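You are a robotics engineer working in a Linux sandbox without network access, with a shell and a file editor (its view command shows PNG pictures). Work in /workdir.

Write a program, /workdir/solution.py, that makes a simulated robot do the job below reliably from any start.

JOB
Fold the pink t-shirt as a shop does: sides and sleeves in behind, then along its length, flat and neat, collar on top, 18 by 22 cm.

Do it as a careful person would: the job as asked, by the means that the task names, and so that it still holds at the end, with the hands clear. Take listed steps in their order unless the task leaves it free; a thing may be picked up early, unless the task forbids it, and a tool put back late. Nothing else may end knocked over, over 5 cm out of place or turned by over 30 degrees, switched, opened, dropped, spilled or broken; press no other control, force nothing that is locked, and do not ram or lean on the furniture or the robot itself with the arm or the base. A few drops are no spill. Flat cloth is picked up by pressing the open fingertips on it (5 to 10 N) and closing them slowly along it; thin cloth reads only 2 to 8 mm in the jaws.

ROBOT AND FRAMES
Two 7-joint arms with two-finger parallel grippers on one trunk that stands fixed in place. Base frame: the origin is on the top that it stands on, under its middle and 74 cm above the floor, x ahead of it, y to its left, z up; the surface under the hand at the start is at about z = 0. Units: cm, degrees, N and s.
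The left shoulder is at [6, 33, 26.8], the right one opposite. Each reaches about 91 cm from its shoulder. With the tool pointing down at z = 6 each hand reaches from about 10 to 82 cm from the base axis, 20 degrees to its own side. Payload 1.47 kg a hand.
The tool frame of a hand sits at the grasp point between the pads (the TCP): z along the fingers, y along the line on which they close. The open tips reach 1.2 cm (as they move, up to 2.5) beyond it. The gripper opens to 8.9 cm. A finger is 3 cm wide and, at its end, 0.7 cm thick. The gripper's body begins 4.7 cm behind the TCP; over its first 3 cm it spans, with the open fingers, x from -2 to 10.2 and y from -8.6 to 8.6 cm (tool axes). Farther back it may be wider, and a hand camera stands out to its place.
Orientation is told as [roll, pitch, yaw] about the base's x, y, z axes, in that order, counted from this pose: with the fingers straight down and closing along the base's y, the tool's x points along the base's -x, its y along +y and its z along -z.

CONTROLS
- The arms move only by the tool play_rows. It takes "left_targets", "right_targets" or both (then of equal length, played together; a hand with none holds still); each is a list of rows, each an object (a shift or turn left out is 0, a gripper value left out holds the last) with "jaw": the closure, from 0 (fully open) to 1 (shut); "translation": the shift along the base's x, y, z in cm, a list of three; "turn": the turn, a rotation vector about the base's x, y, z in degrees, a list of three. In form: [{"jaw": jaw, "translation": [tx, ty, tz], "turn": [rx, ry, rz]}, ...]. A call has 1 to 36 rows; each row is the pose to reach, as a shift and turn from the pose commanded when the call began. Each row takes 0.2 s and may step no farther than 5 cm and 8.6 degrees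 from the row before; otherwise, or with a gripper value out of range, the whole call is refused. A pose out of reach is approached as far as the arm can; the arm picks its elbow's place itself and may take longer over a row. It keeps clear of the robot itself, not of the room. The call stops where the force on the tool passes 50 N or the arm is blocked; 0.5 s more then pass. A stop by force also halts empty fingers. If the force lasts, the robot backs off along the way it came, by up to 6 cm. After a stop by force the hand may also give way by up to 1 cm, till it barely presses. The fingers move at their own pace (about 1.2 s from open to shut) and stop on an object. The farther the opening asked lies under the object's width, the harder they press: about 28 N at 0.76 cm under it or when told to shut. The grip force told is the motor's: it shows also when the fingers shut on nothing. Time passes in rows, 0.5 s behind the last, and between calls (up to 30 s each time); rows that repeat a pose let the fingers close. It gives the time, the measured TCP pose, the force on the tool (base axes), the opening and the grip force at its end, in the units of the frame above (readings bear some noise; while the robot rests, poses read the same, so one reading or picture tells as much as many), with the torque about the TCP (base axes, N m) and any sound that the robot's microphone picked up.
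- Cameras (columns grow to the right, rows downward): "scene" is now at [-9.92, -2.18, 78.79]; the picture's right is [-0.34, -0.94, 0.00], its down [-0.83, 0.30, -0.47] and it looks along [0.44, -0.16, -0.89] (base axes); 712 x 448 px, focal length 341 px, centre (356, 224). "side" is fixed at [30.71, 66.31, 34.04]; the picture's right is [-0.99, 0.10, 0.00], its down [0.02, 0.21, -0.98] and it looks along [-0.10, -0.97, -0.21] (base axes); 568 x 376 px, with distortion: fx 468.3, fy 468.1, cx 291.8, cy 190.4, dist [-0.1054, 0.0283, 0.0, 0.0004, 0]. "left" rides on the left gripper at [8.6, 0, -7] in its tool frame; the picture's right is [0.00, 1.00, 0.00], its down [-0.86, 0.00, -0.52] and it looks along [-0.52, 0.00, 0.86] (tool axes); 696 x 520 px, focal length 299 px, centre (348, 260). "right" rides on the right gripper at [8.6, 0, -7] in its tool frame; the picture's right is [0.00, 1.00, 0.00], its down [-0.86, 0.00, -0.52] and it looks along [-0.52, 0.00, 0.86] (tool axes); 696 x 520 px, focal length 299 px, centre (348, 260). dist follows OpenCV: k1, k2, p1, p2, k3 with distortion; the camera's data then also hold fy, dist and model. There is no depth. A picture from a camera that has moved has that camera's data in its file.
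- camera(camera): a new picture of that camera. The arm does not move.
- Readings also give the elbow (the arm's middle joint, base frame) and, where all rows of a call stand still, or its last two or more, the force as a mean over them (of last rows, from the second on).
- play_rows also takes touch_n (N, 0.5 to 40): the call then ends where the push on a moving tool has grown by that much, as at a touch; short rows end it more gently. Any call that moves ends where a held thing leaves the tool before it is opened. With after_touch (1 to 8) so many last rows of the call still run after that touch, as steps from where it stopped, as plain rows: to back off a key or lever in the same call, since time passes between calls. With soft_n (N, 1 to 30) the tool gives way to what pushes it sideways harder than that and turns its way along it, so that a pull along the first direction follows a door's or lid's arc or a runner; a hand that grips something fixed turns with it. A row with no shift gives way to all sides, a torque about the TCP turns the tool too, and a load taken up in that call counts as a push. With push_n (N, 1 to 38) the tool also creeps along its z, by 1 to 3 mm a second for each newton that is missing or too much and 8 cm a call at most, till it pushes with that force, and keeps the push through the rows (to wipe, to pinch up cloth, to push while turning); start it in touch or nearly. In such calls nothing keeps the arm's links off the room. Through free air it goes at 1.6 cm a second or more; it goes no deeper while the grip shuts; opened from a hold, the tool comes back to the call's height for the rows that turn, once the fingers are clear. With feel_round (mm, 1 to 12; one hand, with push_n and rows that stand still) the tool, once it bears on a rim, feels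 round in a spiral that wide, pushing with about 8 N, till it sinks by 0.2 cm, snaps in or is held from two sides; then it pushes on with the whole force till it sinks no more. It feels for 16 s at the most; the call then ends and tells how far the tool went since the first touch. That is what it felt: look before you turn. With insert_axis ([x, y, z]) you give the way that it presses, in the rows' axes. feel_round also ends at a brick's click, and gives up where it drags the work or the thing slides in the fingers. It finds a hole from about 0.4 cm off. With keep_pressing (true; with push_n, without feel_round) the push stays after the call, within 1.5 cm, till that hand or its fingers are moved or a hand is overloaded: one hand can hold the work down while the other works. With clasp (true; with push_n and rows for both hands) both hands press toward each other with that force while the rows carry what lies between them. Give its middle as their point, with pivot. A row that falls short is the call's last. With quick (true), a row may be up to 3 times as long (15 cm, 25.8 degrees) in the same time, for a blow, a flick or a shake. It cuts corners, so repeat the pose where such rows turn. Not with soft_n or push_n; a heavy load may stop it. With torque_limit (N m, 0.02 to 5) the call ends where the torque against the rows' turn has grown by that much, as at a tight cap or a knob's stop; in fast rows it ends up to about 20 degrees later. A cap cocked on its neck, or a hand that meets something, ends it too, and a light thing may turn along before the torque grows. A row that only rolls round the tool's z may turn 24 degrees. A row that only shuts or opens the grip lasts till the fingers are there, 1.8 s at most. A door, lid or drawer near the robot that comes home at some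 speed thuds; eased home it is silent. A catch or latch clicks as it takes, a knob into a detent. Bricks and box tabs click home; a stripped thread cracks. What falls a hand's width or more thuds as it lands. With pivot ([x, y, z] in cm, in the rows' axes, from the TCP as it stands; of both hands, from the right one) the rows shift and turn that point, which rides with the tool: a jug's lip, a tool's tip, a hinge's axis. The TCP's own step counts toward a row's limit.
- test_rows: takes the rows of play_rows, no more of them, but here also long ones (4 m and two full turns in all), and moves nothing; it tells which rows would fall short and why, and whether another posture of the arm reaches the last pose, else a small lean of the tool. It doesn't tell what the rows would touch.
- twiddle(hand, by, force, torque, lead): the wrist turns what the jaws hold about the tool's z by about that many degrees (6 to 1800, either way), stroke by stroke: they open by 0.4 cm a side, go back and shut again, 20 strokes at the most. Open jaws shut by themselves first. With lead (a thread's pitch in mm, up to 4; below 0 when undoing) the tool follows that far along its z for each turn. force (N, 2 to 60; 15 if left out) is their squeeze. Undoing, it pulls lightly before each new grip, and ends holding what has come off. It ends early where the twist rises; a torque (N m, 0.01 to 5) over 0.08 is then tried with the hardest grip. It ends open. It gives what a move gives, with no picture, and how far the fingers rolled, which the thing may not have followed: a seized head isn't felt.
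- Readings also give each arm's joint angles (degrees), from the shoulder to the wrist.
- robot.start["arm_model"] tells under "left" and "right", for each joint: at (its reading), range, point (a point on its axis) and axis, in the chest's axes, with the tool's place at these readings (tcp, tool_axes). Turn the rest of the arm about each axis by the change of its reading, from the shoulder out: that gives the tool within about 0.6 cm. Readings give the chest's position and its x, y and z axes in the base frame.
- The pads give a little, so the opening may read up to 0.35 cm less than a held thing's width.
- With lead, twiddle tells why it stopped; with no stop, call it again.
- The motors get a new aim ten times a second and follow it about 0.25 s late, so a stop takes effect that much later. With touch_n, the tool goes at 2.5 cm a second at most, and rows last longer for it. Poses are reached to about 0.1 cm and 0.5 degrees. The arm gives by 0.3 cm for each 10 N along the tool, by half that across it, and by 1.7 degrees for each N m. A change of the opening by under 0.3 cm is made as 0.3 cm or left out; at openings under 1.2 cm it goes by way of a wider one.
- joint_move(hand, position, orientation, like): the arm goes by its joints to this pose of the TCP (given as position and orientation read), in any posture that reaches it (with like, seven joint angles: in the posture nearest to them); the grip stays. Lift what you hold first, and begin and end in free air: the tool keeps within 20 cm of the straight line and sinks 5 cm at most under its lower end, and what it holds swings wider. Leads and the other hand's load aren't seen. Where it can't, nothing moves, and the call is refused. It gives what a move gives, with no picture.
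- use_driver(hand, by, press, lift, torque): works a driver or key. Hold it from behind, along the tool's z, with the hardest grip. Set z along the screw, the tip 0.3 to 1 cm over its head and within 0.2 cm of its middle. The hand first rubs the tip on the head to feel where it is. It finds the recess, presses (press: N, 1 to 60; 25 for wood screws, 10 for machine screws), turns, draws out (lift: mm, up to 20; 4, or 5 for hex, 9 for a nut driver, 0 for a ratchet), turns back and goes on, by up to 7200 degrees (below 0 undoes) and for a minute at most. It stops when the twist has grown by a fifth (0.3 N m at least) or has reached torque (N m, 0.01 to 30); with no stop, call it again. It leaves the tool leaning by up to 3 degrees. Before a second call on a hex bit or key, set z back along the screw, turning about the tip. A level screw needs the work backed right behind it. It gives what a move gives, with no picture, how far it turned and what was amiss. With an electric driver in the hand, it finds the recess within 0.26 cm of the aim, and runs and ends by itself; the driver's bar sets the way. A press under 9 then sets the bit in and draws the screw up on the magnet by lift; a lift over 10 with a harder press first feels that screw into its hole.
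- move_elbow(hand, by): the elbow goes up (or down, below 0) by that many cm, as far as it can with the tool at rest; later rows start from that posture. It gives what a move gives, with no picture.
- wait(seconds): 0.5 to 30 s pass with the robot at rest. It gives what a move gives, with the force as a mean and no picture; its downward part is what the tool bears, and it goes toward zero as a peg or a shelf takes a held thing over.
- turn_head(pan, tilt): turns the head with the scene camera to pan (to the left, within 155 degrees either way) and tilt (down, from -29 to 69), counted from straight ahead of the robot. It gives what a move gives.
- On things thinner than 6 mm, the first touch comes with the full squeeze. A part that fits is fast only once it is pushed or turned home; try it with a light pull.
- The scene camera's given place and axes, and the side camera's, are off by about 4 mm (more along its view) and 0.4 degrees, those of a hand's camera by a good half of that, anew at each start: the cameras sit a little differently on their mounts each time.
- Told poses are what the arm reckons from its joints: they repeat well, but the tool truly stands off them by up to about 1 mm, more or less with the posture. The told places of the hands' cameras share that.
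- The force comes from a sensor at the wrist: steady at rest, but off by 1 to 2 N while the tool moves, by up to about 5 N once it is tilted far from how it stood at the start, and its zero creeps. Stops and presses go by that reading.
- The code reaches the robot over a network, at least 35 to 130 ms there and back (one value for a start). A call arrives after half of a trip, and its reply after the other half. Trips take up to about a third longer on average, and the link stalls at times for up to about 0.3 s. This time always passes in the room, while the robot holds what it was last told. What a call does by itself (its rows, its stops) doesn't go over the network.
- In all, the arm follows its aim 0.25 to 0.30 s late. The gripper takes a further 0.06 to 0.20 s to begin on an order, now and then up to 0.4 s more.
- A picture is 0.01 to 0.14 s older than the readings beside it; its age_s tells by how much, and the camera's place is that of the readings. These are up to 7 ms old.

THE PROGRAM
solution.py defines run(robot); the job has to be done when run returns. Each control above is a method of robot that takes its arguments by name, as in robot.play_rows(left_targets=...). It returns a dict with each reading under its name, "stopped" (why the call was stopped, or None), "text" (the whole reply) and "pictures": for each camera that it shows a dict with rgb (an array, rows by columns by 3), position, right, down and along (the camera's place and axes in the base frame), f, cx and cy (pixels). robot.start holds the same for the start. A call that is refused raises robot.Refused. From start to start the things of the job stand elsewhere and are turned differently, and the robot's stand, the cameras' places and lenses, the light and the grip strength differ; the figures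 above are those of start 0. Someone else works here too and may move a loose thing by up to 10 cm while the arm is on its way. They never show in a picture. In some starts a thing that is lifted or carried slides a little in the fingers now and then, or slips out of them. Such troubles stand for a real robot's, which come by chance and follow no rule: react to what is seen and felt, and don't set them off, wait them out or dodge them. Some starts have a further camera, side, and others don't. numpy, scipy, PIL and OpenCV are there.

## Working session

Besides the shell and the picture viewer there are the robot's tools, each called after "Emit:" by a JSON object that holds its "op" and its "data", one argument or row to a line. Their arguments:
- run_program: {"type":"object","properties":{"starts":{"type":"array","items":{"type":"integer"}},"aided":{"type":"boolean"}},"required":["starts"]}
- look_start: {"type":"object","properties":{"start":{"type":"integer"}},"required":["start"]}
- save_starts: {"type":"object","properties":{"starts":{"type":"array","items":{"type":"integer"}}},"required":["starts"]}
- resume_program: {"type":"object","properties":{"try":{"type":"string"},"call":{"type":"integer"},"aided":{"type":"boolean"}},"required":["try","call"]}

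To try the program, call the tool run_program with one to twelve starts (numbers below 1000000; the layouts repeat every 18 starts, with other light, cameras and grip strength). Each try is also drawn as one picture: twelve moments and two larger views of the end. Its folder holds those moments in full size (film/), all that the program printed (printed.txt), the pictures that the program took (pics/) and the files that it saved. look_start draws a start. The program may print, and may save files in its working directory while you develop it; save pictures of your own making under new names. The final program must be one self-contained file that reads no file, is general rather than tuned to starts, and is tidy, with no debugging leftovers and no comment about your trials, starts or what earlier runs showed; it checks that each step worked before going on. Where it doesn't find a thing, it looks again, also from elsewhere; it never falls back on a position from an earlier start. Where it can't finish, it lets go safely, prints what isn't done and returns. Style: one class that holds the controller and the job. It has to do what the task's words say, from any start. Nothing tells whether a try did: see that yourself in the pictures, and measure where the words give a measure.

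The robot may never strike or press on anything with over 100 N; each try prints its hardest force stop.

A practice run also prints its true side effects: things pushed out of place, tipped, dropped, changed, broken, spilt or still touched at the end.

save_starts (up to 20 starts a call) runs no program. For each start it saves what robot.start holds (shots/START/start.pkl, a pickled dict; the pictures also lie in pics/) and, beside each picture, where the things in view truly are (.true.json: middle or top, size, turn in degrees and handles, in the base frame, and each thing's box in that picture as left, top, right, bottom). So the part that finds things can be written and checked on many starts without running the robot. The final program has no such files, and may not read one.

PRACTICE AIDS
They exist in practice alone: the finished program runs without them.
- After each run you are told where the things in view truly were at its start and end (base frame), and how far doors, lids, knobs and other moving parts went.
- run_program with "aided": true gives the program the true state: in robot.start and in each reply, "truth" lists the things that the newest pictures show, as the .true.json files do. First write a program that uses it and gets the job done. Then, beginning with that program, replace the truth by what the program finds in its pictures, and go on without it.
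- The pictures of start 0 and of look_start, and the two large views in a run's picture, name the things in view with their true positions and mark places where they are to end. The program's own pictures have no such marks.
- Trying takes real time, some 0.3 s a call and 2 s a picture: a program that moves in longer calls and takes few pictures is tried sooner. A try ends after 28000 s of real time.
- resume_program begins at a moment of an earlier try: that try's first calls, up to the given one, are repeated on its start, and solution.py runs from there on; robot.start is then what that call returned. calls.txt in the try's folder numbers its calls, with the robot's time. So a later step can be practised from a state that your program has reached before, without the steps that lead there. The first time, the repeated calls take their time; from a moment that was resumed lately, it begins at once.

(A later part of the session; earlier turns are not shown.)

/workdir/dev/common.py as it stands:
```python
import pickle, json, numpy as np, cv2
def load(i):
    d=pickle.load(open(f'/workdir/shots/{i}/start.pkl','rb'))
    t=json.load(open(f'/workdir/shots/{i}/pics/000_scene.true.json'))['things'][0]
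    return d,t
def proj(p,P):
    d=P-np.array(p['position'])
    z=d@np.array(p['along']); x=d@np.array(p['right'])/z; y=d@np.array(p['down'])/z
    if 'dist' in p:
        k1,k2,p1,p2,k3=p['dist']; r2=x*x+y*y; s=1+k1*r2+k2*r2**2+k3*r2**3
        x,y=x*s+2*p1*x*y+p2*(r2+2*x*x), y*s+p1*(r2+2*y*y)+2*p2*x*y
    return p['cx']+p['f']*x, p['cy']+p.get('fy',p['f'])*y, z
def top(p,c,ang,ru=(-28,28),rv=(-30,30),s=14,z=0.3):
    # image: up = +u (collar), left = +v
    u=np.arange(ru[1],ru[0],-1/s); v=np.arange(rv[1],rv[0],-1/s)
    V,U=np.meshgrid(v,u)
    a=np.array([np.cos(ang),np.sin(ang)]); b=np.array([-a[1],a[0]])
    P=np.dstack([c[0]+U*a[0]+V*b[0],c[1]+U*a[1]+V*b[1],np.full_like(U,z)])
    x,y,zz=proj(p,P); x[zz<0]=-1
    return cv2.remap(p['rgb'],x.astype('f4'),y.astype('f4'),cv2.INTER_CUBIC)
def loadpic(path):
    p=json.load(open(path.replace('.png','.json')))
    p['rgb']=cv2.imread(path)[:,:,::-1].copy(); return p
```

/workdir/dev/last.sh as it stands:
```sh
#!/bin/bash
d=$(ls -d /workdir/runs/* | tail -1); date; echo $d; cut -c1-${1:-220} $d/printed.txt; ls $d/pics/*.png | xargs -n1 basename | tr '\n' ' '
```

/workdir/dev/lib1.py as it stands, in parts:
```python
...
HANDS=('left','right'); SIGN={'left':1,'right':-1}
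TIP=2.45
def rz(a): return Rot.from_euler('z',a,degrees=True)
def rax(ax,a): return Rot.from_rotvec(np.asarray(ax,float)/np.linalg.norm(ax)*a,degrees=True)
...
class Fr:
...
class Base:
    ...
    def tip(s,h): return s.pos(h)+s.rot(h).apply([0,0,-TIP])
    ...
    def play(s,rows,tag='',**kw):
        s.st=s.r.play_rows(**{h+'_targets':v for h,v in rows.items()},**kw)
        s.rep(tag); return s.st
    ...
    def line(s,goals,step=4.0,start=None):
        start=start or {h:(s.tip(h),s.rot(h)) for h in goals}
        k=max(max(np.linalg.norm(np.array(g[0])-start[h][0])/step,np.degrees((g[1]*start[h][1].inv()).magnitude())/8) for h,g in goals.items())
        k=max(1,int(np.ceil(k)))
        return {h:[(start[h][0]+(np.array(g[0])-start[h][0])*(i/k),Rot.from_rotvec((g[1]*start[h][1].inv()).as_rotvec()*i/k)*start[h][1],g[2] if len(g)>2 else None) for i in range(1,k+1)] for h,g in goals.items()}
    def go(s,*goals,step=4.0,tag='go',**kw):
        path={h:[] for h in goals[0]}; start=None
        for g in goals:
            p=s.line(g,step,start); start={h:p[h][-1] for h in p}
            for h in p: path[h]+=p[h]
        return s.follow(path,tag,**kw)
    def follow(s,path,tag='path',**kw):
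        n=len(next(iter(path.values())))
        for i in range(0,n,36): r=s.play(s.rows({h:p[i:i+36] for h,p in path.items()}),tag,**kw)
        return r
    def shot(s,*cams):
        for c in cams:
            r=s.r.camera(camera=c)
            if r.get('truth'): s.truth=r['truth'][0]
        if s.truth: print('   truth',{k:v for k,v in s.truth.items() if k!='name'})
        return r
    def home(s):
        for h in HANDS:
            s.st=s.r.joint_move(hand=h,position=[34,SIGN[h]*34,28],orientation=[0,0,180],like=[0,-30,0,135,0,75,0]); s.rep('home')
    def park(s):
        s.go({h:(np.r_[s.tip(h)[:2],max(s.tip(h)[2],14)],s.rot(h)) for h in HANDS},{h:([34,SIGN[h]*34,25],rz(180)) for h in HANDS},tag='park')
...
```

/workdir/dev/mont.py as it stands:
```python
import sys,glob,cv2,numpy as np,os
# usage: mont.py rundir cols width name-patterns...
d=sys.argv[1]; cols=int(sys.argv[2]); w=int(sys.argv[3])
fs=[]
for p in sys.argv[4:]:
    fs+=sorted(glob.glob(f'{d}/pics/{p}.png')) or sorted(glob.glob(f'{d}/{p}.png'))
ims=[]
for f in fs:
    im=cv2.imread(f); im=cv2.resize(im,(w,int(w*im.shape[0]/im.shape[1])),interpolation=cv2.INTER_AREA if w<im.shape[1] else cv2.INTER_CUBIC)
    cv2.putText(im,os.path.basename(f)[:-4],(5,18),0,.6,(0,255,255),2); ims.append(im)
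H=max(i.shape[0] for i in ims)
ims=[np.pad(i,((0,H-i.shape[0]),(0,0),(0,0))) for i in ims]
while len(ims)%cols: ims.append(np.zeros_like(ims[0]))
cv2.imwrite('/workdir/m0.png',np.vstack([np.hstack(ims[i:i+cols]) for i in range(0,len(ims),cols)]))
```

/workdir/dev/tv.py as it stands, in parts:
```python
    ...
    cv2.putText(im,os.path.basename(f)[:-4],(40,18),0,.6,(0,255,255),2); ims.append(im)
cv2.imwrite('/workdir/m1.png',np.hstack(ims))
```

```bash
/workdir/dev/last.sh 300 | grep -v truth
```

```text
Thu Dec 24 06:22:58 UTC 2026
/workdir/runs/008_start10
[hover] t=64.5 real=3 stop=None
    l [60.1   8.86  4.04] [0.1, -6.0, -89.5] F [0.2, 0.2, 0.2] gap 2.55 g 0.0 q [6, 34, 18, 101, -7, 44, 117]
    r [60.26 -3.96  4.01] [-0.1, -6.3, 90.6] F [0.2, -0.3, -0.3] gap 2.6 g 0.0 q [10, 38, 20, 94, -9, 47, 121]
[down] t=65.9 real=7 stop=None
    l [59.96  8.75  1.19] [0.1, -6.0, -89.0] F [0.1, -0.1, 0.2] gap 2.55 g 0.1 q [7, 37, 17, 101, -7, 41, 117]
    r [60.11 -4.09  1.23] [0.2, -5.8, 90.6] F [0.1, -0.1, -0.3] gap 2.6 g 0.1 q [10, 41, 19, 95, -10, 44, 121]
[press] t=67.2 real=13 stop=None
    l [60.01  8.75  0.45] [0.1, -6.1, -89.1] F [-0.2, 0.2, 2.6] gap 2.55 g 0.1 q [7, 38, 17, 101, -8, 40, 117]
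    r [60.18 -3.94  0.5 ] [0.1, -5.8, 90.6] F [-0.6, -0.4, 3.4] gap 2.6 g 0.2 q [11, 42, 19, 94, -10, 44, 122]
[close] t=74.0 real=45 stop=None
    l [59.13  8.56  0.38] [0.6, -6.1, -89.1] F [1.1, 0.3, 7.1] gap 0.39 g 27.8 q [8, 36, 17, 104, -7, 38, 118]
    r [59.33 -3.89  0.45] [-0.2, -5.9, 90.7] F [0.9, -0.6, 7.1] gap 0.31 g 5.9 q [11, 41, 19, 97, -10, 42, 122]
[arc] t=76.4 real=68 stop=None
    l [53.21  8.91  9.25] [3.0, -6.0, -89.6] F [-0.1, -0.3, -0.1] gap 0.39 g 28.2 q [6, 16, 20, 118, -2, 41, 118]
    r [53.41 -4.27  9.16] [-3.4, -5.7, 91.0] F [0.1, 0.2, -0.5] gap 0.23 g 3.6 q [10, 21, 22, 113, -6, 42, 124]
[arc] t=78.5 real=88 stop=None
    l [41.19  8.63 13.71] [7.7, -5.8, -90.3] F [0.0, 0.0, -0.1] gap 0.36 g 27.9 q [10, -11, 24, 142, 8, 38, 119]
    r [41.26 -4.2  13.71] [-7.4, -6.1, 91.6] F [0.0, -0.1, -0.4] gap 0.23 g 3.8 q [12, -5, 27, 137, 4, 38, 125]
[arc] t=80.5 real=106 stop=None
    l [28.64  8.48 10.48] [11.2, -5.7, -90.4] F [0.1, 0.4, 0.2] gap 0.36 g 28.3 q [22, -30, 32, 163, 19, 33, 126]
    r [28.84 -4.44 10.49] [-11.6, -5.9, 91.8] F [0.0, -0.3, -0.5] gap 0.23 g 3.5 q [22, -23, 35, 158, 14, 30, 133]
[arc] t=82.8 real=130 stop=None
    l [23.56  8.38  2.28] [15.2, -6.0, -90.9] F [0.2, 0.5, 0.7] gap 0.36 g 27.5 q [24, -18, 44, 174, 8, 7, 150]
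    r [23.67 -4.52  2.21] [-14.6, -5.8, 92.2] F [0.3, 0.0, 0.0] gap 0.23 g 3.9 q [8, -14, 60, 168, 4, 8, 153]
[open] t=84.6 real=145 stop=None
    l [23.51  8.39  2.57] [15.2, -6.0, -90.9] F [0.1, 0.4, 0.1] gap 4.97 g 0.1 q [25, -19, 42, 174, 8, 8, 149]
    r [23.66 -4.46  2.61] [-15.2, -5.8, 92.4] F [0.2, 0.0, -0.4] gap 4.97 g 0.0 q [10, -15, 59, 168, 5, 9, 152]
[sweep] t=87.7 real=159 stop=None
    l [15.53  8.29  2.  ] [-0.1, -5.7, -89.4] F [0.1, 0.2, -0.2] gap 4.97 g 0.0 q [50, -21, 25, 174, 28, 22, 139]
    r [15.73 -4.58  1.98] [-0.4, -6.2, 90.9] F [0.5, 0.0, -0.4] gap 4.97 g 0.1 q [35, -15, 43, 167, 33, 21, 136]
[go] t=89.3 real=170 stop=None
    l [18.52 11.27 12.09] [-0.1, -6.0, -89.4] F [0.7, 0.3, 0.6] gap 4.97 g 0.0 q [44, -48, 15, 170, 18, 54, 135]
    r [18.69 -7.62 12.02] [-0.4, -6.4, 90.9] F [0.3, 0.0, -0.4] gap 4.97 g 0.0 q [34, -42, 29, 164, 29, 51, 129]
[park] t=93.0 real=176 stop=None
    l [34.   34.05 24.93] [-0.1, 0.2, -180.0] F [0.2, 0.2, 0.2] gap 4.97 g 0.1 q [47, -51, -35, 142, -27, 84, 26]
    r [ 34.05 -33.99  24.97] [0.2, 0.5, 179.5] F [0.3, -0.3, -0.4] gap 4.97 g 0.1 q [34, -46, -26, 143, -19, 80, 19]
[go] t=96.7 real=179 stop=None
    l [21.12  2.09 14.09] [0.0, 0.2, -179.9] F [0.1, 0.2, 0.1] gap 4.97 g 0.1 q [69, -20, -4, 148, -2, 52, 66]
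    r [ 34.03 -33.96  24.95] [0.2, 0.5, 180.0] F [0.0, -0.1, -0.6] gap 4.97 g 0.0 q [34, -46, -26, 143, -19, 80, 19]
062_left.png 063_right.png 064_side.png 070_left.png 071_right.png 072_side.png 074_side.png 076_side.png 079_side.png 081_side.png 082_left.png 083_right.png 085_left.png 086_right.png 087_side.png 090_left.png 091_right.png 092_side.png 094_left.png 095_right.png 098_scene.png 099_side.png 101_left.png 
```

```bash
cd /workdir; python3 dev/mont.py runs/008_start10 5 390 '07*' '08*' '09*' '101*'
```

```text
(no output)
```

View /workdir/m0.png

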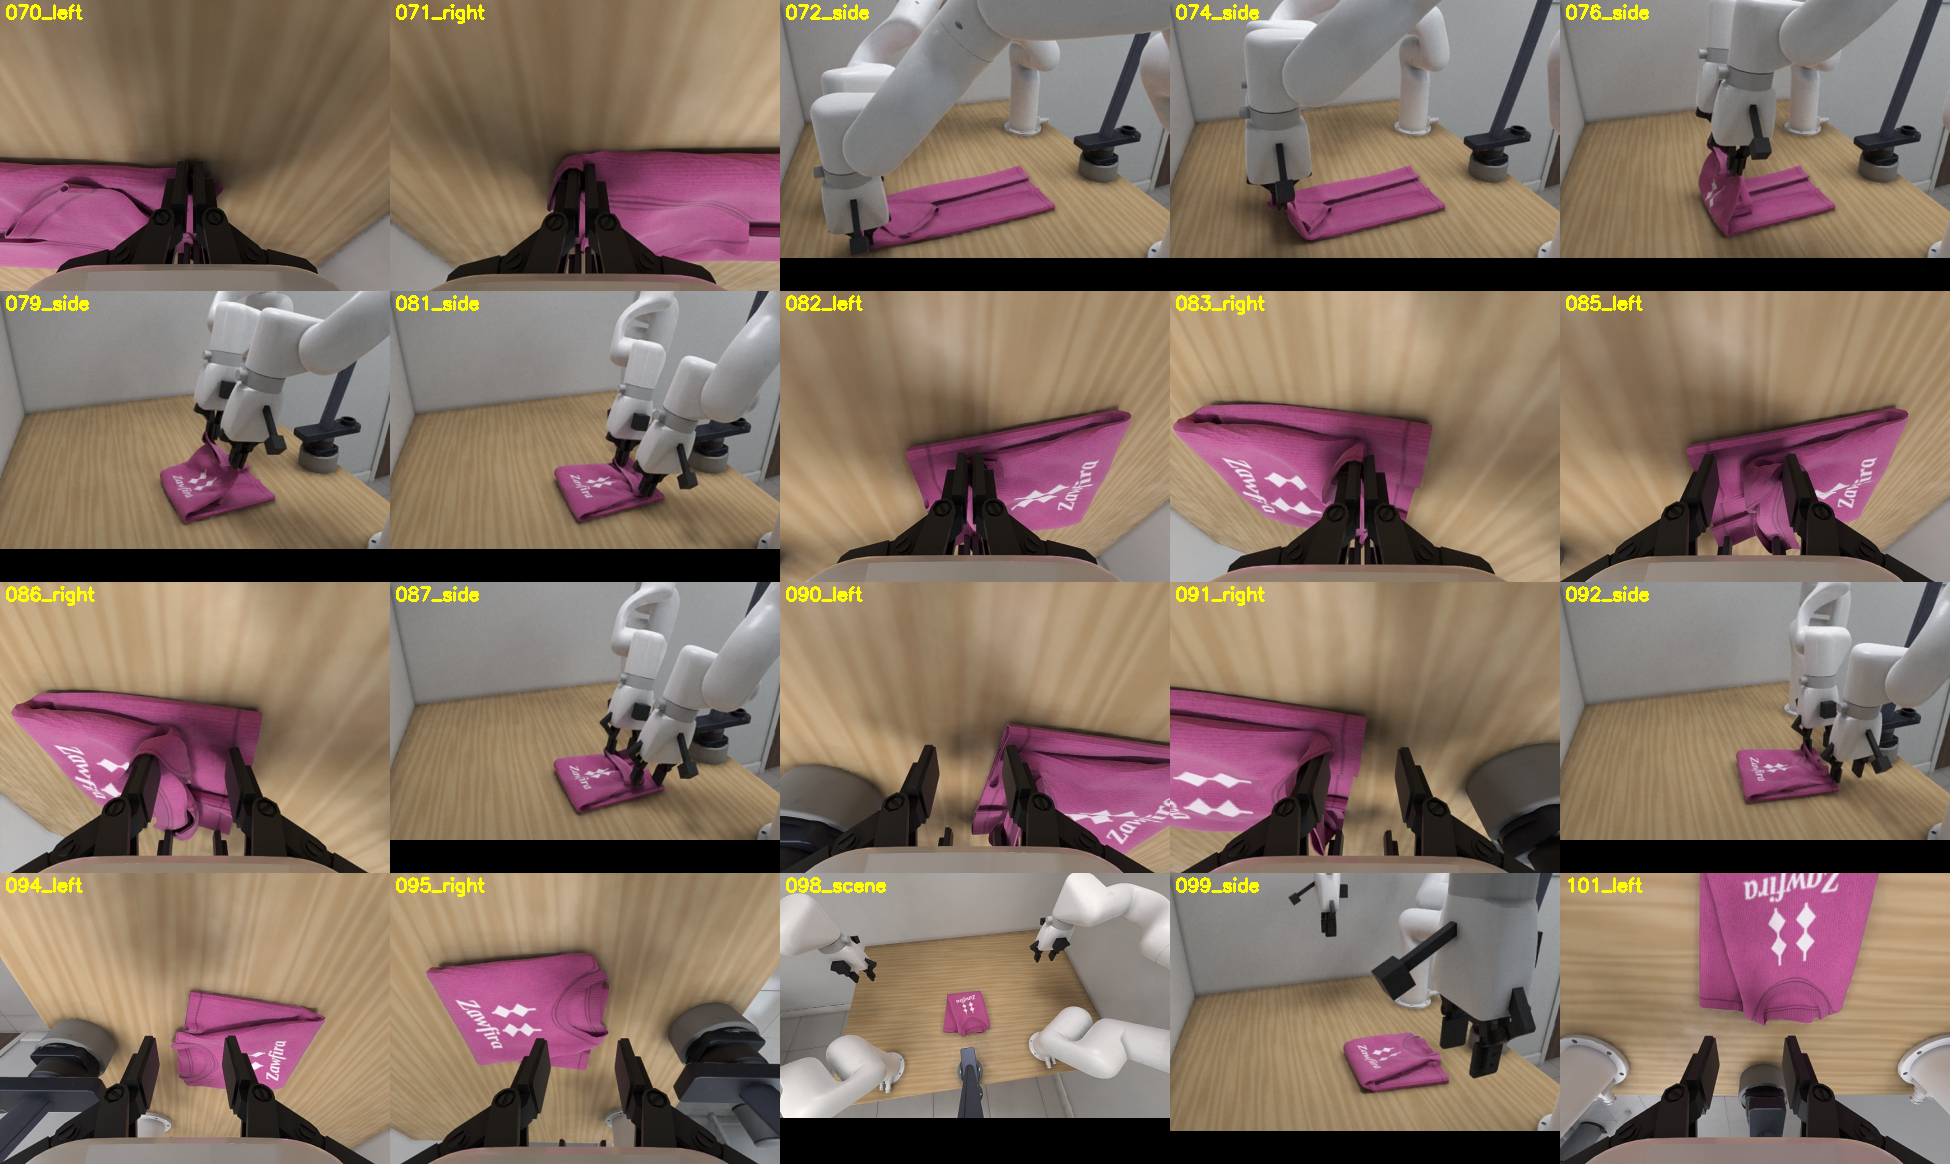

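```bash
cd /workdir; cat > dev/e6.py <<'E'
def frame(t):
    oc=np.array(t['own_corners'])[:,:2]; h=(oc[0]+oc[1])/2; n=np.array(t['neck'][:2])
    return Fr(h,np.degrees(np.arctan2(*(n-h)[::-1])))
def survey(b,h,c):
    R=rax([0,1,0],-17)*rz(180)
    cam=np.array([c[0],c[1],56.]); tip=cam-R.apply([-8.6,0,7+TIP])
    b.go({h:(tip,R,8.88)},step=4.8,tag='survey'); b.shot(h)
    b.go({h:([34,SIGN[h]*34,25],rz(180))},step=4.8)
def run(robot):
    b=Base(robot); f=frame(b.truth)
    b.home()
    survey(b,'left',f(22,0))
    g=Fr((17 if f.o[0]<15 else 21,0),0)
    def at(fr,z): return {h:(fr(24,SIGN[h]*12.5,z),rz(fr.ang+90*(-SIGN[h])),8.88) for h in HANDS}
    b.go(at(f,14),at(f,-0.5),tag='hover')
    b.play({h:[{}]*4 for h in HANDS},'press',push_n=4)
    z=b.tip('left')[2]
    N=int(max(np.linalg.norm(at(f,0)[h][0]-at(g,0)[h][0]) for h in HANDS)/1.2)+1
    c0,c1=f(22,0),g(22,0); path={h:[] for h in HANDS}
    for i in range(1,N+1):
        s=i/N; a=f.ang*(1-s); fr=Fr(c0+(c1-c0)*s-rz(a).apply([22,0,0]),a)
        for h in HANDS: path[h].append(at(fr,b.tip(h)[2])[h][:2])
    b.follow(path,'drag',push_n=4); b.shot('side')
    b.park(); b.shot('scene','side')
    survey(b,'right',g(22,0))
E
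cat dev/lib1.py dev/e6.py > solution.py
```

```text
(no output)
```

Emit:
{"op": "run_program", "data": {
  "starts": [3,8],
  "aided": true
}}

```text
start 3: the program ran to its end; ended at 32 s after 15 calls; force stops 0; side effects: none; picture: runs/009_start3/film.png
truly, at the start (base frame, cm): pink t-shirt middle [30.7, 7.2, 0.2], its own corners (two of the hem, then the upper outer ends) [[16.6, -17.6, 0.2], [2.7, 12.6, 0.2], [30.5, 34.9, 0.3], [51.6, -11.0, 0.2]], the middle of its top edge [49.1, 15.6, 0.2], 100% lying open
truly, at the end (base frame, cm): pink t-shirt middle [40.0, 0.0, 0.2], its own corners (two of the hem, then the upper outer ends) [[17.0, -16.7, 0.2], [16.9, 16.6, 0.2], [50.9, 25.3, 0.2], [51.7, -25.1, 0.2]], the middle of its top edge [60.2, 0.2, 0.2], 100% lying open
9 -34.01  25.57] [0.0, 0.1, -179.9] F [0.4, 0.2, 0.1] gap 8.88 g 0.1 q [-1, -40, -1, 142, -1, 77, -2]
[hover] t=17.5 real=24 stop=None
    l [26.3  18.86 -0.47] [0.2, 0.2, -65.1] F [-0.1, -0.1, -0.2] gap 8.88 g 0.0 q [0, -16, 44, 172, 30, 22, 130]
    r [36.64 -3.8  -0.58] [0.2, -0.1, 114.5] F [0.4, 0.3, -0.2] gap 8.88 g 0.1 q [2, 20, 39, 138, -26, 30, 128]
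[press] t=18.9 real=32 stop=None
    l [26.33 18.82 -0.95] [0.2, 0.1, -65.2] F [-0.6, 0.7, 3.4] gap 8.88 g 0.4 q [-1, -14, 45, 172, 29, 20, 131]
    r [36.79 -3.8  -0.97] [0.0, 0.0, 114.5] F [-0.9, -0.8, 5.1] gap 8.92 g 0.4 q [3, 20, 38, 137, -27, 29, 128]
[drag] t=22.4 real=61 stop=None
    l [40.97 12.49 -1.  ] [-0.1, 0.0, -90.0] F [-0.9, 0.3, 3.7] gap 8.92 g 0.3 q [-10, 17, 38, 142, -23, 27, 137]
    r [ 40.95 -12.49  -0.93] [-0.3, -0.3, 90.3] F [-0.4, 0.8, 3.4] gap 8.88 g 0.5 q [-4, 16, 32, 142, -19, 25, 134]
   truth {'centre': [40.0, 0.0, 0.2], 'corners': [[50.9, 25.3, 0.2], [16.9, 16.6, 0.2], [17.0, -16.7, 0.2], [51.7, -25.0, 0.2]], 'top_z': 0.9, 'own_corners': [[17.0, -16.7, 0.2], [16.9, 16.6, 0.2], [50.9, 25.3, 0.2], [51.7, -25.0, 0.2]], 'lies_open': 1.0, 'neck': [60.2, 0.3, 0.2]}
[park] t=26.5 real=73 stop=None
    l [33.99 34.08 24.84] [0.3, -0.1, -179.9] F [0.1, 0.1, 0.1] gap 8.88 g 0.1 q [-4, -40, 1, 144, 1, 76, -3]
    r [ 33.94 -34.05  24.84] [0.1, 0.3, 179.6] F [0.1, 0.0, 0.2] gap 8.88 g 0.0 q [2, -40, -3, 144, -2, 76, 0]
   truth {'centre': [40.0, 0.0, 0.2], 'corners': [[50.9, 25.3, 0.2], [16.9, 16.6, 0.2], [17.0, -16.7, 0.2], [51.7, -25.1, 0.2]], 'top_z': 0.8, 'own_corners': [[17.0, -16.7, 0.2], [16.9, 16.6, 0.2], [50.9, 25.3, 0.2], [51.7, -25.1, 0.2]], 'lies_open': 1.0, 'neck': [60.2, 0.2, 0.2]}
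[survey] t=29.2 real=81 stop=None
    l [34.01 34.05 24.84] [0.2, -0.1, -179.9] F [0.0, 0.2, 0.1] gap 8.88 g 0.1 q [-4, -40, 1, 144, 1, 76, -3]
    r [3.358e+01 1.000e-02 4.443e+01] [0.1, 16.5, 179.9] F [0.5, -0.2, -0.3] gap 8.88 g 0.0 q [5, -20, 41, 95, 1, 88, 46]
   truth {'centre': [40.0, 0.0, 0.2], 'corners': [[50.9, 25.3, 0.2], [16.9, 16.6, 0.2], [17.0, -16.7, 0.2], [51.7, -25.1, 0.2]], 'top_z': 0.8, 'own_corners': [[17.0, -16.7, 0.2], [16.9, 16.6, 0.2], [50.9, 25.3, 0.2], [51.7, -25.1, 0.2]], 'lies_open': 1.0, 'neck': [60.2, 0.2, 0.2]}
[go] t=31.8 real=85 stop=None
    l [34.01 34.06 24.84] [0.2, -0.1, -179.8] F [0.0, 0.0, 0.0] gap 8.88 g 0.0 q [-4, -40, 1, 144, 1, 76, -3]
    r [ 33.89 -34.05  24.97] [0.1, 0.3, -179.7] F [-0.1, -0.4, -0.2] gap 8.88 g 0.0 q [1, -40, -3, 144, -2, 76, -1]

start 8: the program ran to its end; ended at 33 s after 15 calls; force stops 0; side effects: none; picture: runs/009_start8/film.png
truly, at the start (base frame, cm): pink t-shirt middle [46.9, -15.5, 0.2], its own corners (two of the hem, then the upper outer ends) [[19.4, -23.3, 0.2], [30.8, 8.0, 0.2], [66.3, 4.3, 0.3], [49.0, -43.1, 0.4]], the middle of its top edge [65.9, -22.4, 0.2], 100% lying open
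truly, at the end (base frame, cm): pink t-shirt middle [44.2, 0.0, 0.2], its own corners (two of the hem, then the upper outer ends) [[21.3, -16.6, 0.2], [21.2, 16.6, 0.2], [55.8, 25.2, 0.2], [55.2, -25.2, 0.3]], the middle of its top edge [64.3, -0.1, 0.2], 100% lying open
.0, 0.0, 180.0] F [-0.1, 0.0, 0.0] gap 8.87 g 0.1 q [0, -40, -1, 142, -1, 77, -1]
[hover] t=17.9 real=26 stop=None
    l [51.85 -4.16 -0.52] [-0.2, -0.2, -109.7] F [0.5, 0.3, 0.0] gap 8.87 g 0.0 q [17, 42, 26, 97, -24, 46, 124]
    r [ 43.47 -27.56  -0.5 ] [0.0, -0.1, 70.1] F [0.1, -0.2, 0.2] gap 8.87 g 0.1 q [-21, 10, 28, 148, -11, 24, 126]
[press] t=19.3 real=36 stop=None
    l [51.96 -4.18 -0.97] [0.0, -0.3, -109.7] F [-1.0, 0.9, 3.1] gap 8.87 g 0.6 q [17, 43, 26, 97, -24, 45, 124]
    r [ 43.5  -27.57  -0.99] [0.0, -0.1, 70.2] F [-1.0, -0.4, 4.4] gap 8.87 g 0.1 q [-21, 11, 27, 148, -12, 23, 127]
[drag] t=22.9 real=73 stop=None
    l [45.1  12.45 -1.  ] [0.3, 0.0, -90.2] F [1.1, -0.8, 3.6] gap 8.93 g 1.0 q [4, 20, 23, 135, -16, 28, 130]
    r [ 44.97 -12.49  -1.  ] [0.0, 0.4, 89.7] F [-0.7, -1.3, 5.1] gap 8.87 g 0.2 q [-3, 21, 29, 134, -21, 29, 134]
   truth {'centre': [44.2, 0.0, 0.2], 'corners': [[56.0, 25.1, 0.2], [21.2, 16.6, 0.2], [21.3, -16.6, 0.2], [55.2, -25.3, 0.3]], 'top_z': 1.2, 'own_corners': [[21.3, -16.6, 0.2], [21.2, 16.6, 0.2], [56.0, 25.1, 0.2], [55.2, -25.3, 0.3]], 'lies_open': 1.0, 'neck': [64.4, -0.2, 0.2]}
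[park] t=26.9 real=85 stop=None
    l [33.85 34.11 24.79] [0.0, 0.2, -179.8] F [0.1, 0.1, -0.4] gap 8.87 g 0.1 q [5, -40, -6, 144, -4, 76, 2]
    r [ 33.88 -34.02  24.91] [-0.3, 0.0, -179.5] F [0.1, -0.1, 0.1] gap 8.87 g 0.1 q [-2, -40, 0, 144, 0, 76, -3]
   truth {'centre': [44.2, 0.0, 0.2], 'corners': [[55.8, 25.2, 0.2], [21.2, 16.6, 0.2], [21.3, -16.6, 0.2], [55.2, -25.2, 0.3]], 'top_z': 1.2, 'own_corners': [[21.3, -16.6, 0.2], [21.2, 16.6, 0.2], [55.8, 25.2, 0.2], [55.2, -25.2, 0.3]], 'lies_open': 1.0, 'neck': [64.3, -0.1, 0.2]}
[survey] t=29.5 real=89 stop=None
    l [33.88 34.09 24.78] [-0.2, 0.2, -179.6] F [0.4, -0.1, -0.6] gap 8.87 g 0.1 q [5, -40, -6, 144, -4, 76, 2]
    r [ 3.756e+01 -2.000e-02  4.443e+01] [0.2, 16.7, 179.5] F [-0.1, 0.2, -0.1] gap 8.87 g 0.1 q [1, -14, 44, 91, -3, 87, 45]
   truth {'centre': [44.2, 0.0, 0.2], 'corners': [[55.8, 25.2, 0.2], [21.2, 16.6, 0.2], [21.3, -16.6, 0.2], [55.2, -25.2, 0.3]], 'top_z': 1.2, 'own_corners': [[21.3, -16.6, 0.2], [21.2, 16.6, 0.2], [55.8, 25.2, 0.2], [55.2, -25.2, 0.3]], 'lies_open': 1.0, 'neck': [64.3, -0.1, 0.2]}
[go] t=32.8 real=94 stop=None
    l [33.87 34.09 24.78] [-0.2, 0.1, -179.6] F [0.0, -0.1, -0.2] gap 8.87 g 0.2 q [5, -40, -6, 144, -4, 76, 2]
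    r [ 34.11 -33.93  24.98] [-0.2, 0.1, -179.7] F [0.1, -0.3, -0.1] gap 8.87 g 0.0 q [-1, -40, -1, 143, 0, 76, -2]
```

```bash
/workdir/dev/last.sh 300 | grep -v truth
```

```text
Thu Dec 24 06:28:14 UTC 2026
/workdir/runs/009_start8
[home] t=3.6 real=4 stop=None
    l [34.   34.01 25.58] [0.2, 0.0, 180.0] F [-0.2, 0.7, 0.1] gap 8.87 g 0.1 q [-1, -40, -1, 142, 0, 77, -2]
    r [ 35.23 -30.    30.06] [0.0, 0.0, 0.0] F [0.0, 0.0, 0.1] gap 8.87 g 0.0 q [69, -53, -38, 131, -30, 95, -139]
[home] t=7.1 real=10 stop=None
    l [34.01 33.99 25.58] [0.2, 0.0, 179.8] F [-0.3, 0.5, 0.0] gap 8.87 g 0.1 q [-1, -40, -1, 142, 0, 77, -2]
    r [ 34.   -34.    25.56] [0.0, 0.0, 179.8] F [0.0, 0.0, 0.0] gap 8.87 g 0.1 q [0, -40, -1, 142, -1, 77, -1]
[survey] t=10.2 real=14 stop=None
    l [ 40.34 -15.08  44.38] [0.2, 16.7, -179.6] F [0.6, 0.2, -0.1] gap 8.87 g 0.1 q [39, 31, 47, 44, -41, 106, 67]
    r [ 34.01 -33.98  25.57] [0.1, 0.0, 180.0] F [-0.1, -0.1, 0.0] gap 8.87 g 0.0 q [0, -40, -1, 142, -1, 77, -1]
[go] t=13.5 real=19 stop=None
    l [33.97 34.03 25.01] [-0.3, 0.6, 179.7] F [0.3, -0.2, -0.5] gap 8.87 g 0.0 q [-4, -40, 1, 144, 1, 76, -3]
    r [ 34.   -34.    25.56] [0.0, 0.0, 180.0] F [-0.1, 0.0, 0.0] gap 8.87 g 0.1 q [0, -40, -1, 142, -1, 77, -1]
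[hover] t=17.9 real=26 stop=None
    l [51.85 -4.16 -0.52] [-0.2, -0.2, -109.7] F [0.5, 0.3, 0.0] gap 8.87 g 0.0 q [17, 42, 26, 97, -24, 46, 124]
    r [ 43.47 -27.56  -0.5 ] [0.0, -0.1, 70.1] F [0.1, -0.2, 0.2] gap 8.87 g 0.1 q [-21, 10, 28, 148, -11, 24, 126]
[press] t=19.3 real=36 stop=None
    l [51.96 -4.18 -0.97] [0.0, -0.3, -109.7] F [-1.0, 0.9, 3.1] gap 8.87 g 0.6 q [17, 43, 26, 97, -24, 45, 124]
    r [ 43.5  -27.57  -0.99] [0.0, -0.1, 70.2] F [-1.0, -0.4, 4.4] gap 8.87 g 0.1 q [-21, 11, 27, 148, -12, 23, 127]
[drag] t=22.9 real=73 stop=None
    l [45.1  12.45 -1.  ] [0.3, 0.0, -90.2] F [1.1, -0.8, 3.6] gap 8.93 g 1.0 q [4, 20, 23, 135, -16, 28, 130]
    r [ 44.97 -12.49  -1.  ] [0.0, 0.4, 89.7] F [-0.7, -1.3, 5.1] gap 8.87 g 0.2 q [-3, 21, 29, 134, -21, 29, 134]
[park] t=26.9 real=85 stop=None
    l [33.85 34.11 24.79] [0.0, 0.2, -179.8] F [0.1, 0.1, -0.4] gap 8.87 g 0.1 q [5, -40, -6, 144, -4, 76, 2]
    r [ 33.88 -34.02  24.91] [-0.3, 0.0, -179.5] F [0.1, -0.1, 0.1] gap 8.87 g 0.1 q [-2, -40, 0, 144, 0, 76, -3]
[survey] t=29.5 real=89 stop=None
    l [33.88 34.09 24.78] [-0.2, 0.2, -179.6] F [0.4, -0.1, -0.6] gap 8.87 g 0.1 q [5, -40, -6, 144, -4, 76, 2]
    r [ 3.756e+01 -2.000e-02  4.443e+01] [0.2, 16.7, 179.5] F [-0.1, 0.2, -0.1] gap 8.87 g 0.1 q [1, -14, 44, 91, -3, 87, 45]
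[go] t=32.8 real=94 stop=None
    l [33.87 34.09 24.78] [-0.2, 0.1, -179.6] F [0.0, -0.1, -0.2] gap 8.87 g 0.2 q [5, -40, -6, 144, -4, 76, 2]
    r [ 34.11 -33.93  24.98] [-0.2, 0.1, -179.7] F [0.1, -0.3, -0.1] gap 8.87 g 0.0 q [-1, -40, -1, 143, 0, 76, -2]
000_left.png 000_right.png 000_scene.png 000_side.png 005_left.png 012_side.png 015_scene.png 016_side.png 018_right.png 
```

```bash
cd /workdir/runs; python3 -c "
import cv2,numpy as np
cv2.imwrite('/workdir/m0.png',np.vstack([np.hstack([cv2.imread(f'009_start{s}/pics/{n}.png') for n in ('005_left','018_right')]) for s in (3,8)]))"
```

```text
[ WARN:0@0.025] global loadsave.cpp:275 findDecoder imread_('009_start3/pics/018_right.png'): can't open/read file: check file path/integrity
Traceback (most recent call last):
  File "<string>", line 3, in <module>
    cv2.imwrite('/workdir/m0.png',np.vstack([np.hstack([cv2.imread(f'009_start{s}/pics/{n}.png') for n in ('005_left','018_right')]) for s in (3,8)]))
                                             ~~~~~~~~~^^^^^^^^^^^^^^^^^^^^^^^^^^^^^^^^^^^^^^^^^^^^^^^^^^^^^^^^^^^^^^^^^^^^^^^^^^^^^^
ValueError: all the input arrays must have same number of dimensions, but the array at index 0 has 3 dimension(s) and the array at index 1 has 1 dimension(s)
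```

View /workdir/m0.png

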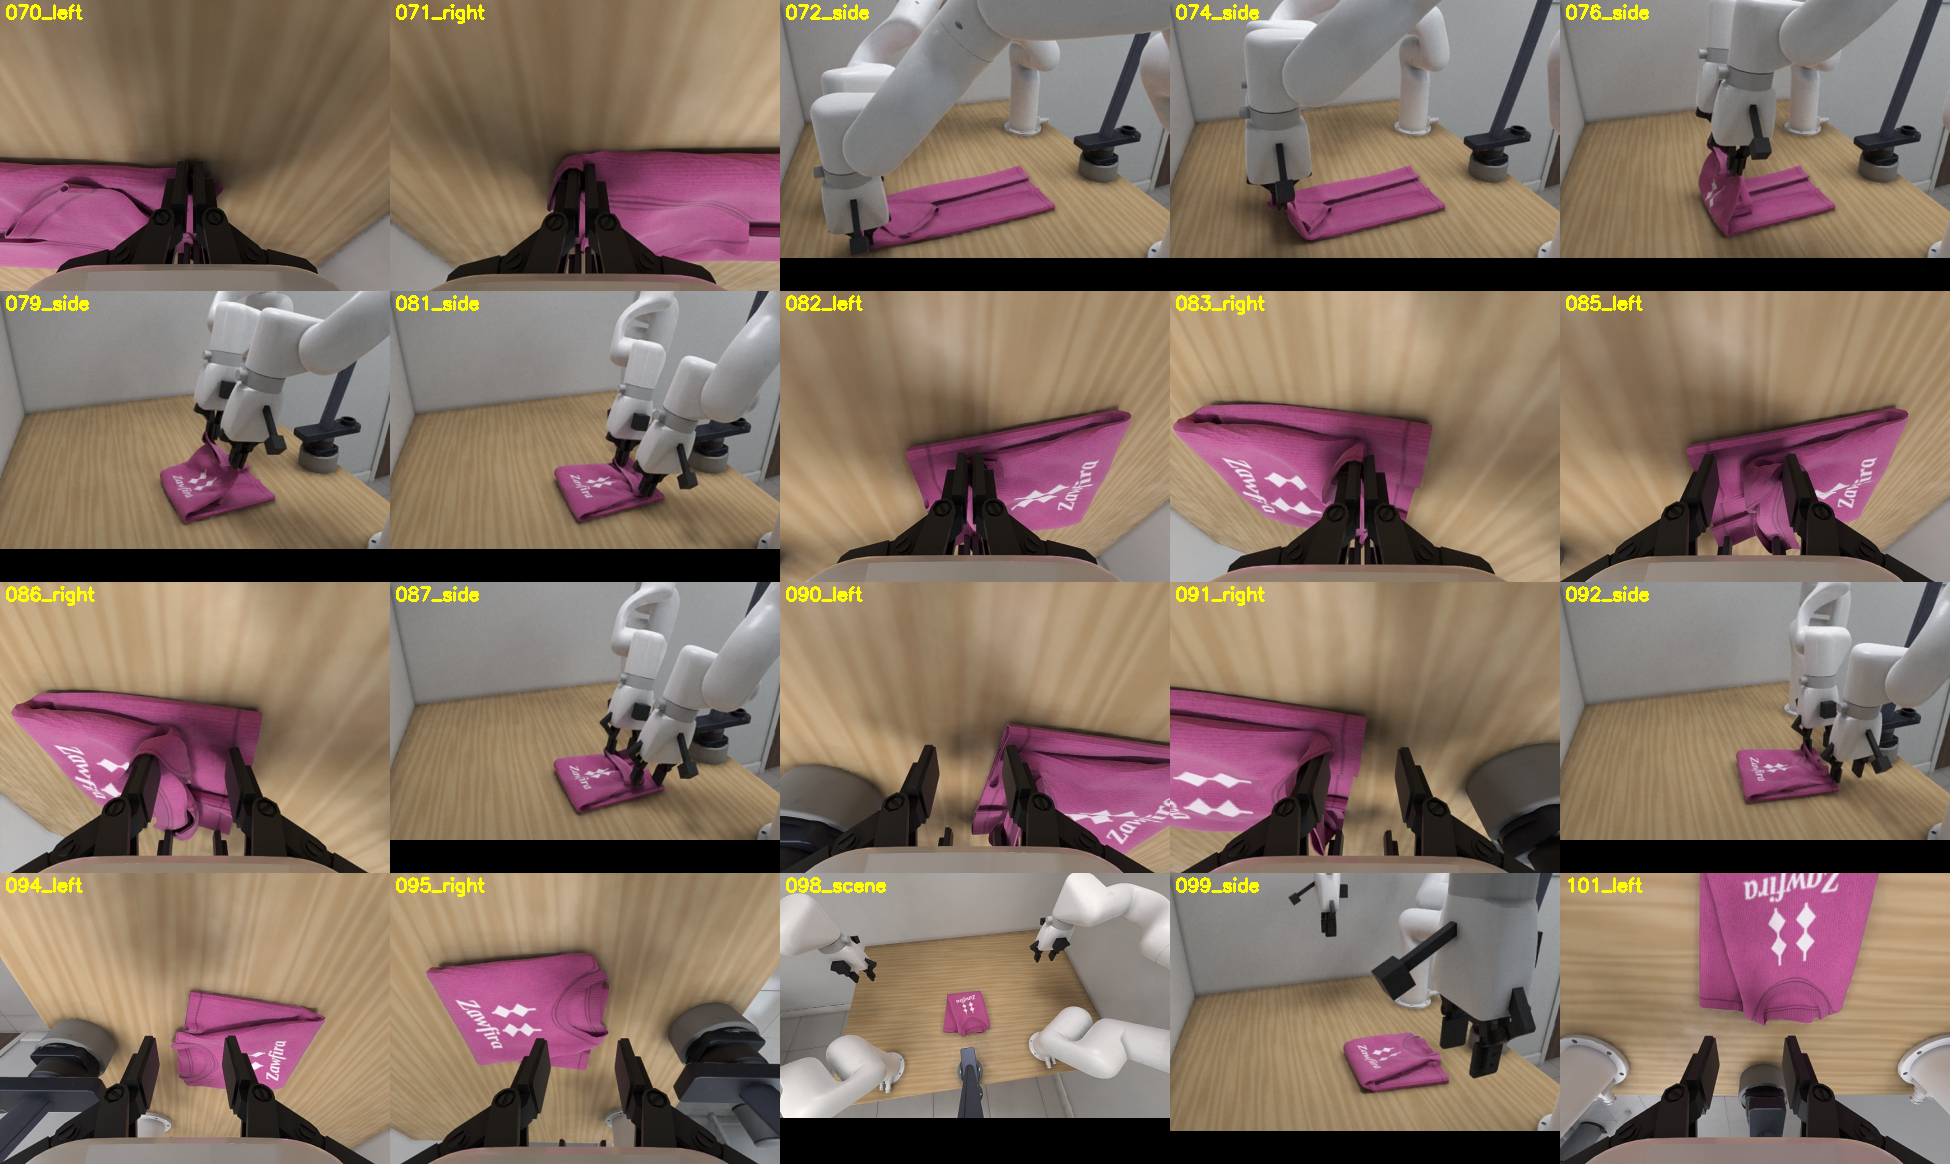

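```bash
cd /workdir/runs; python3 -c "
import cv2,numpy as np,glob
cv2.imwrite('/workdir/m0.png',cv2.resize(np.hstack([cv2.imread(sorted(glob.glob(f'009_start{s}/pics/*{n}.png'))[-1]) for s in (3,8) for n in ('left','right')]),None,fx=.65,fy=.65,interpolation=cv2.INTER_AREA))"
```

```text
(no output)
```

View /workdir/m0.png

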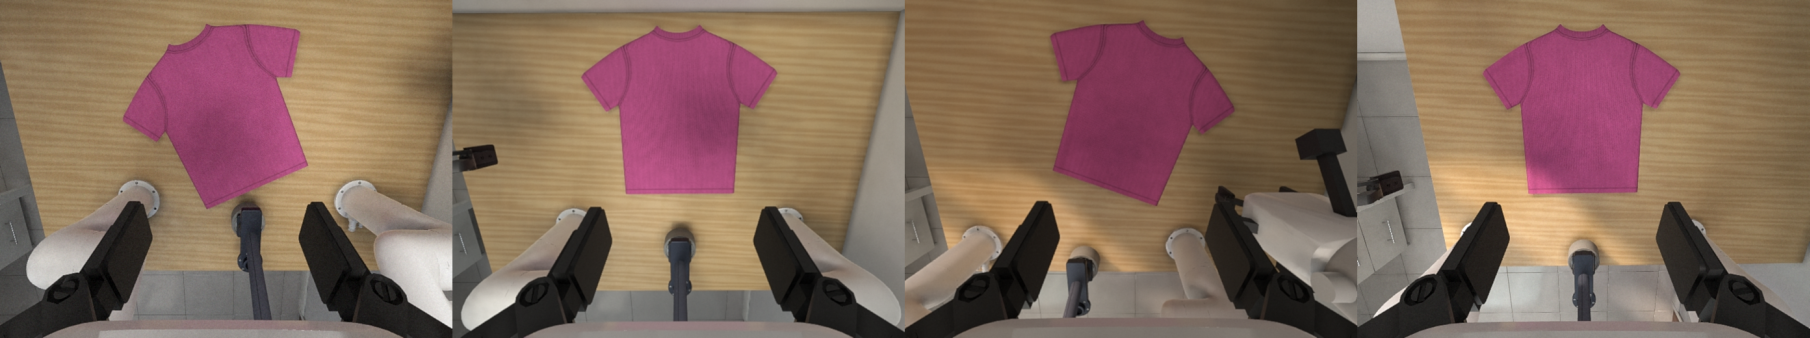

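```bash
cd /workdir/dev; cat > a.py <<'E'
from common import *
poly=np.array([(0,16.65),(26.2,16.65),(25,20.3),(34.2,25.6),(41,14),(44,6.5),(43,0),(44,-6.5),(41,-14),(34.2,-25.6),(25,-20.3),(26.2,-16.65),(0,-16.65)])
for i in range(18):
    d,t=load(i)
    oc=np.array(t['own_corners'])[:,:2]; h=(oc[0]+oc[1])/2; n=np.array(t['neck'][:2]); ang=np.arctan2(*(n-h)[::-1])
    out=[]
    for k in ['scene','left','right']:
        p=dict(d['pictures'][k]); p['rgb']=cv2.GaussianBlur(p['rgb'],(0,0),1)
        if k!='scene': p['rgb'][300:]=0
        im=top(p,h,ang,(-8,50),(-32,32),s=5).astype(float)
        m=np.zeros(im.shape[:2],'u1'); cv2.fillPoly(m,[np.int32(np.c_[(32-poly[:,1])*5,(50-poly[:,0])*5])],1)
        ok=cv2.erode((im.sum(2)>0).astype('u1'),np.ones((5,5)))>0
        ins=(cv2.erode(m,np.ones((21,21)))>0)&ok; ring=(cv2.dilate(m,np.ones((41,41)))>0)&(cv2.dilate(m,np.ones((21,21)))==0)&ok
        S=im.sum(2)+15; pk=(im[...,0]+im[...,2]-2*im[...,1])/S; wd=(im[...,1]-im[...,2])/S
        out.append(f"{k[0]} pk {np.percentile(pk[ins],.5):.2f} {np.median(pk[ins]):.2f} | {np.median(pk[ring]):.2f} {np.percentile(pk[ring],99):.2f} wd {np.percentile(wd[ring],5):.2f} {np.median(wd[ring]):.2f}")
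    p=d['pictures']['scene']; im=top(p,(0,0),0,(84,90),(-30,30),s=3,z=0).astype(float); S=im.sum(2)+15
    wd=(im[...,1]-im[...,2])/S
    print(i,'  '.join(out),f'wall wd {np.median(wd):.3f} {np.percentile(wd,98):.3f}')
E
python3 a.py
```

```text
0 s pk 0.33 0.35 | -0.03 -0.02 wd 0.10 0.11  l pk 0.32 0.36 | -0.02 -0.01 wd 0.09 0.11  r pk 0.32 0.35 | -0.04 -0.03 wd 0.09 0.10 wall wd 0.029 0.050
1 s pk 0.35 0.36 | -0.01 0.04 wd 0.09 0.11  l pk 0.33 0.36 | -0.02 -0.00 wd 0.09 0.12  r pk 0.34 0.36 | 0.00 0.01 wd 0.10 0.12 wall wd 0.025 0.098
2 s pk 0.33 0.35 | -0.04 0.01 wd 0.08 0.10  l pk 0.33 0.36 | -0.03 -0.02 wd 0.09 0.11  r pk 0.34 0.36 | -0.02 -0.01 wd 0.09 0.10 wall wd 0.018 0.034
3 s pk 0.34 0.35 | -0.03 0.04 wd 0.01 0.09  l pk 0.32 0.35 | -0.03 -0.01 wd 0.08 0.09  r pk 0.34 0.35 | -0.03 -0.02 wd 0.09 0.10 wall wd 0.013 0.022
4 s pk 0.34 0.36 | -0.02 -0.01 wd 0.07 0.09  l pk 0.33 0.35 | -0.04 -0.03 wd 0.08 0.09  r pk 0.33 0.36 | -0.02 -0.01 wd 0.07 0.09 wall wd 0.013 0.026
5 s pk 0.34 0.37 | -0.01 0.02 wd 0.08 0.10  l pk 0.33 0.36 | -0.01 0.00 wd 0.08 0.10  r pk 0.32 0.35 | -0.04 -0.02 wd 0.08 0.10 wall wd 0.023 0.033
6 s pk 0.33 0.35 | -0.03 0.01 wd 0.07 0.08  l pk 0.32 0.35 | -0.02 -0.01 wd 0.08 0.10  r pk 0.34 0.36 | -0.01 0.00 wd 0.08 0.09 wall wd -0.005 0.002
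7 s pk 0.34 0.35 | -0.03 -0.01 wd 0.09 0.11  l pk 0.33 0.36 | -0.01 0.01 wd 0.10 0.11  r pk 0.33 0.35 | -0.03 -0.01 wd 0.10 0.11 wall wd 0.039 0.071
8 s pk 0.35 0.37 | 0.00 0.05 wd 0.09 0.10  l pk 0.32 0.36 | -0.01 -0.00 wd 0.09 0.10  r pk 0.34 0.36 | -0.02 -0.01 wd 0.08 0.09 wall wd 0.030 0.060
9 s pk 0.32 0.34 | -0.06 -0.04 wd 0.07 0.08  l pk 0.33 0.36 | -0.02 -0.01 wd 0.08 0.09  r pk 0.31 0.35 | -0.03 -0.02 wd 0.07 0.09 wall wd 0.003 0.014
10 s pk 0.35 0.36 | -0.02 -0.00 wd 0.07 0.09  l pk 0.33 0.36 | -0.01 -0.00 wd 0.07 0.08  r pk 0.34 0.36 | -0.02 -0.01 wd 0.07 0.08 wall wd 0.009 0.014
11 s pk 0.35 0.36 | -0.02 0.01 wd 0.09 0.10  l pk 0.32 0.35 | -0.03 -0.02 wd 0.08 0.09  r pk 0.34 0.36 | -0.01 0.00 wd 0.11 0.11 wall wd 0.018 0.029
12 s pk 0.34 0.36 | -0.02 -0.01 wd 0.05 0.07  l pk 0.35 0.37 | -0.02 -0.00 wd 0.07 0.08  r pk 0.33 0.36 | -0.02 -0.01 wd 0.06 0.07 wall wd -0.015 -0.009
13 s pk 0.36 0.38 | 0.00 0.05 wd 0.07 0.08  l pk 0.35 0.38 | 0.01 0.02 wd 0.07 0.09  r pk 0.34 0.37 | -0.02 -0.01 wd 0.07 0.08 wall wd 0.007 0.012
14 s pk 0.33 0.35 | -0.03 -0.00 wd 0.09 0.11  l pk 0.31 0.35 | -0.02 -0.01 wd 0.09 0.11  r pk 0.32 0.35 | -0.04 -0.03 wd 0.11 0.11 wall wd 0.032 0.057
15 s pk 0.34 0.36 | -0.02 -0.01 wd 0.07 0.09  l pk 0.34 0.37 | -0.01 0.00 wd 0.08 0.10  r pk 0.34 0.36 | -0.01 0.00 wd 0.08 0.10 wall wd 0.013 0.030
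16 s pk 0.36 0.38 | 0.00 0.01 wd 0.05 0.06  l pk 0.34 0.37 | -0.00 0.01 wd 0.09 0.10  r pk 0.34 0.37 | -0.01 0.00 wd 0.10 0.10 wall wd -0.025 -0.017
17 s pk 0.35 0.37 | -0.01 0.02 wd 0.07 0.08  l pk 0.33 0.37 | -0.01 0.01 wd 0.07 0.08  r pk 0.35 0.38 | -0.01 0.02 wd 0.08 0.09 wall wd 0.003 0.028
```

```bash
cd /workdir/dev; cat > a.py <<'E'
from common import *
def plane(p,y,xr,zr,s=12):
    X,Z=np.meshgrid(np.arange(xr[1],xr[0],-1/s),np.arange(zr[1],zr[0],-1/s))
    a,b,_=proj(p,np.dstack([X,np.full_like(X,y),Z])); im=cv2.remap(p['rgb'],a.astype('f4'),b.astype('f4'),cv2.INTER_CUBIC)[:,:,::-1].copy()
    for x in range(xr[0]//5*5,xr[1],5):
        c=int((xr[1]-x)*s); cv2.line(im,(c,0),(c,im.shape[0]),(255,255,0),1); cv2.putText(im,str(x),(c+2,12),0,.4,(0,0,255))
    for z in range(0,zr[1],5):
        r=int((zr[1]-z)*s); cv2.line(im,(0,r),(im.shape[1],r),(255,255,0),1); cv2.putText(im,str(z),(2,r-2),0,.4,(0,0,255))
    return im
p=loadpic('/workdir/runs/003_start0/pics/013_side.png')
a=plane(p,0,(-10,15),(-2,40)); b=plane(p,8.55,(8,34),(-2,40))
p=loadpic('/workdir/runs/008_start10/pics/072_side.png'); c=plane(p,8.56,(44,72),(-2,40))
p=loadpic('/workdir/runs/008_start10/pics/092_side.png'); d=plane(p,8.3,(0,30),(-2,40))
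import glob
p=loadpic(sorted(glob.glob('/workdir/runs/009_start3/pics/*right.png'))[-1]); e=top(p,(0,0),0,(-21,21),(-10,10),s=12,z=11)[:,:,::-1]
cv2.imwrite('/workdir/m1.png',np.hstack([a,b,c,d,e]))
E
python3 a.py
```

```text
(no output)
```

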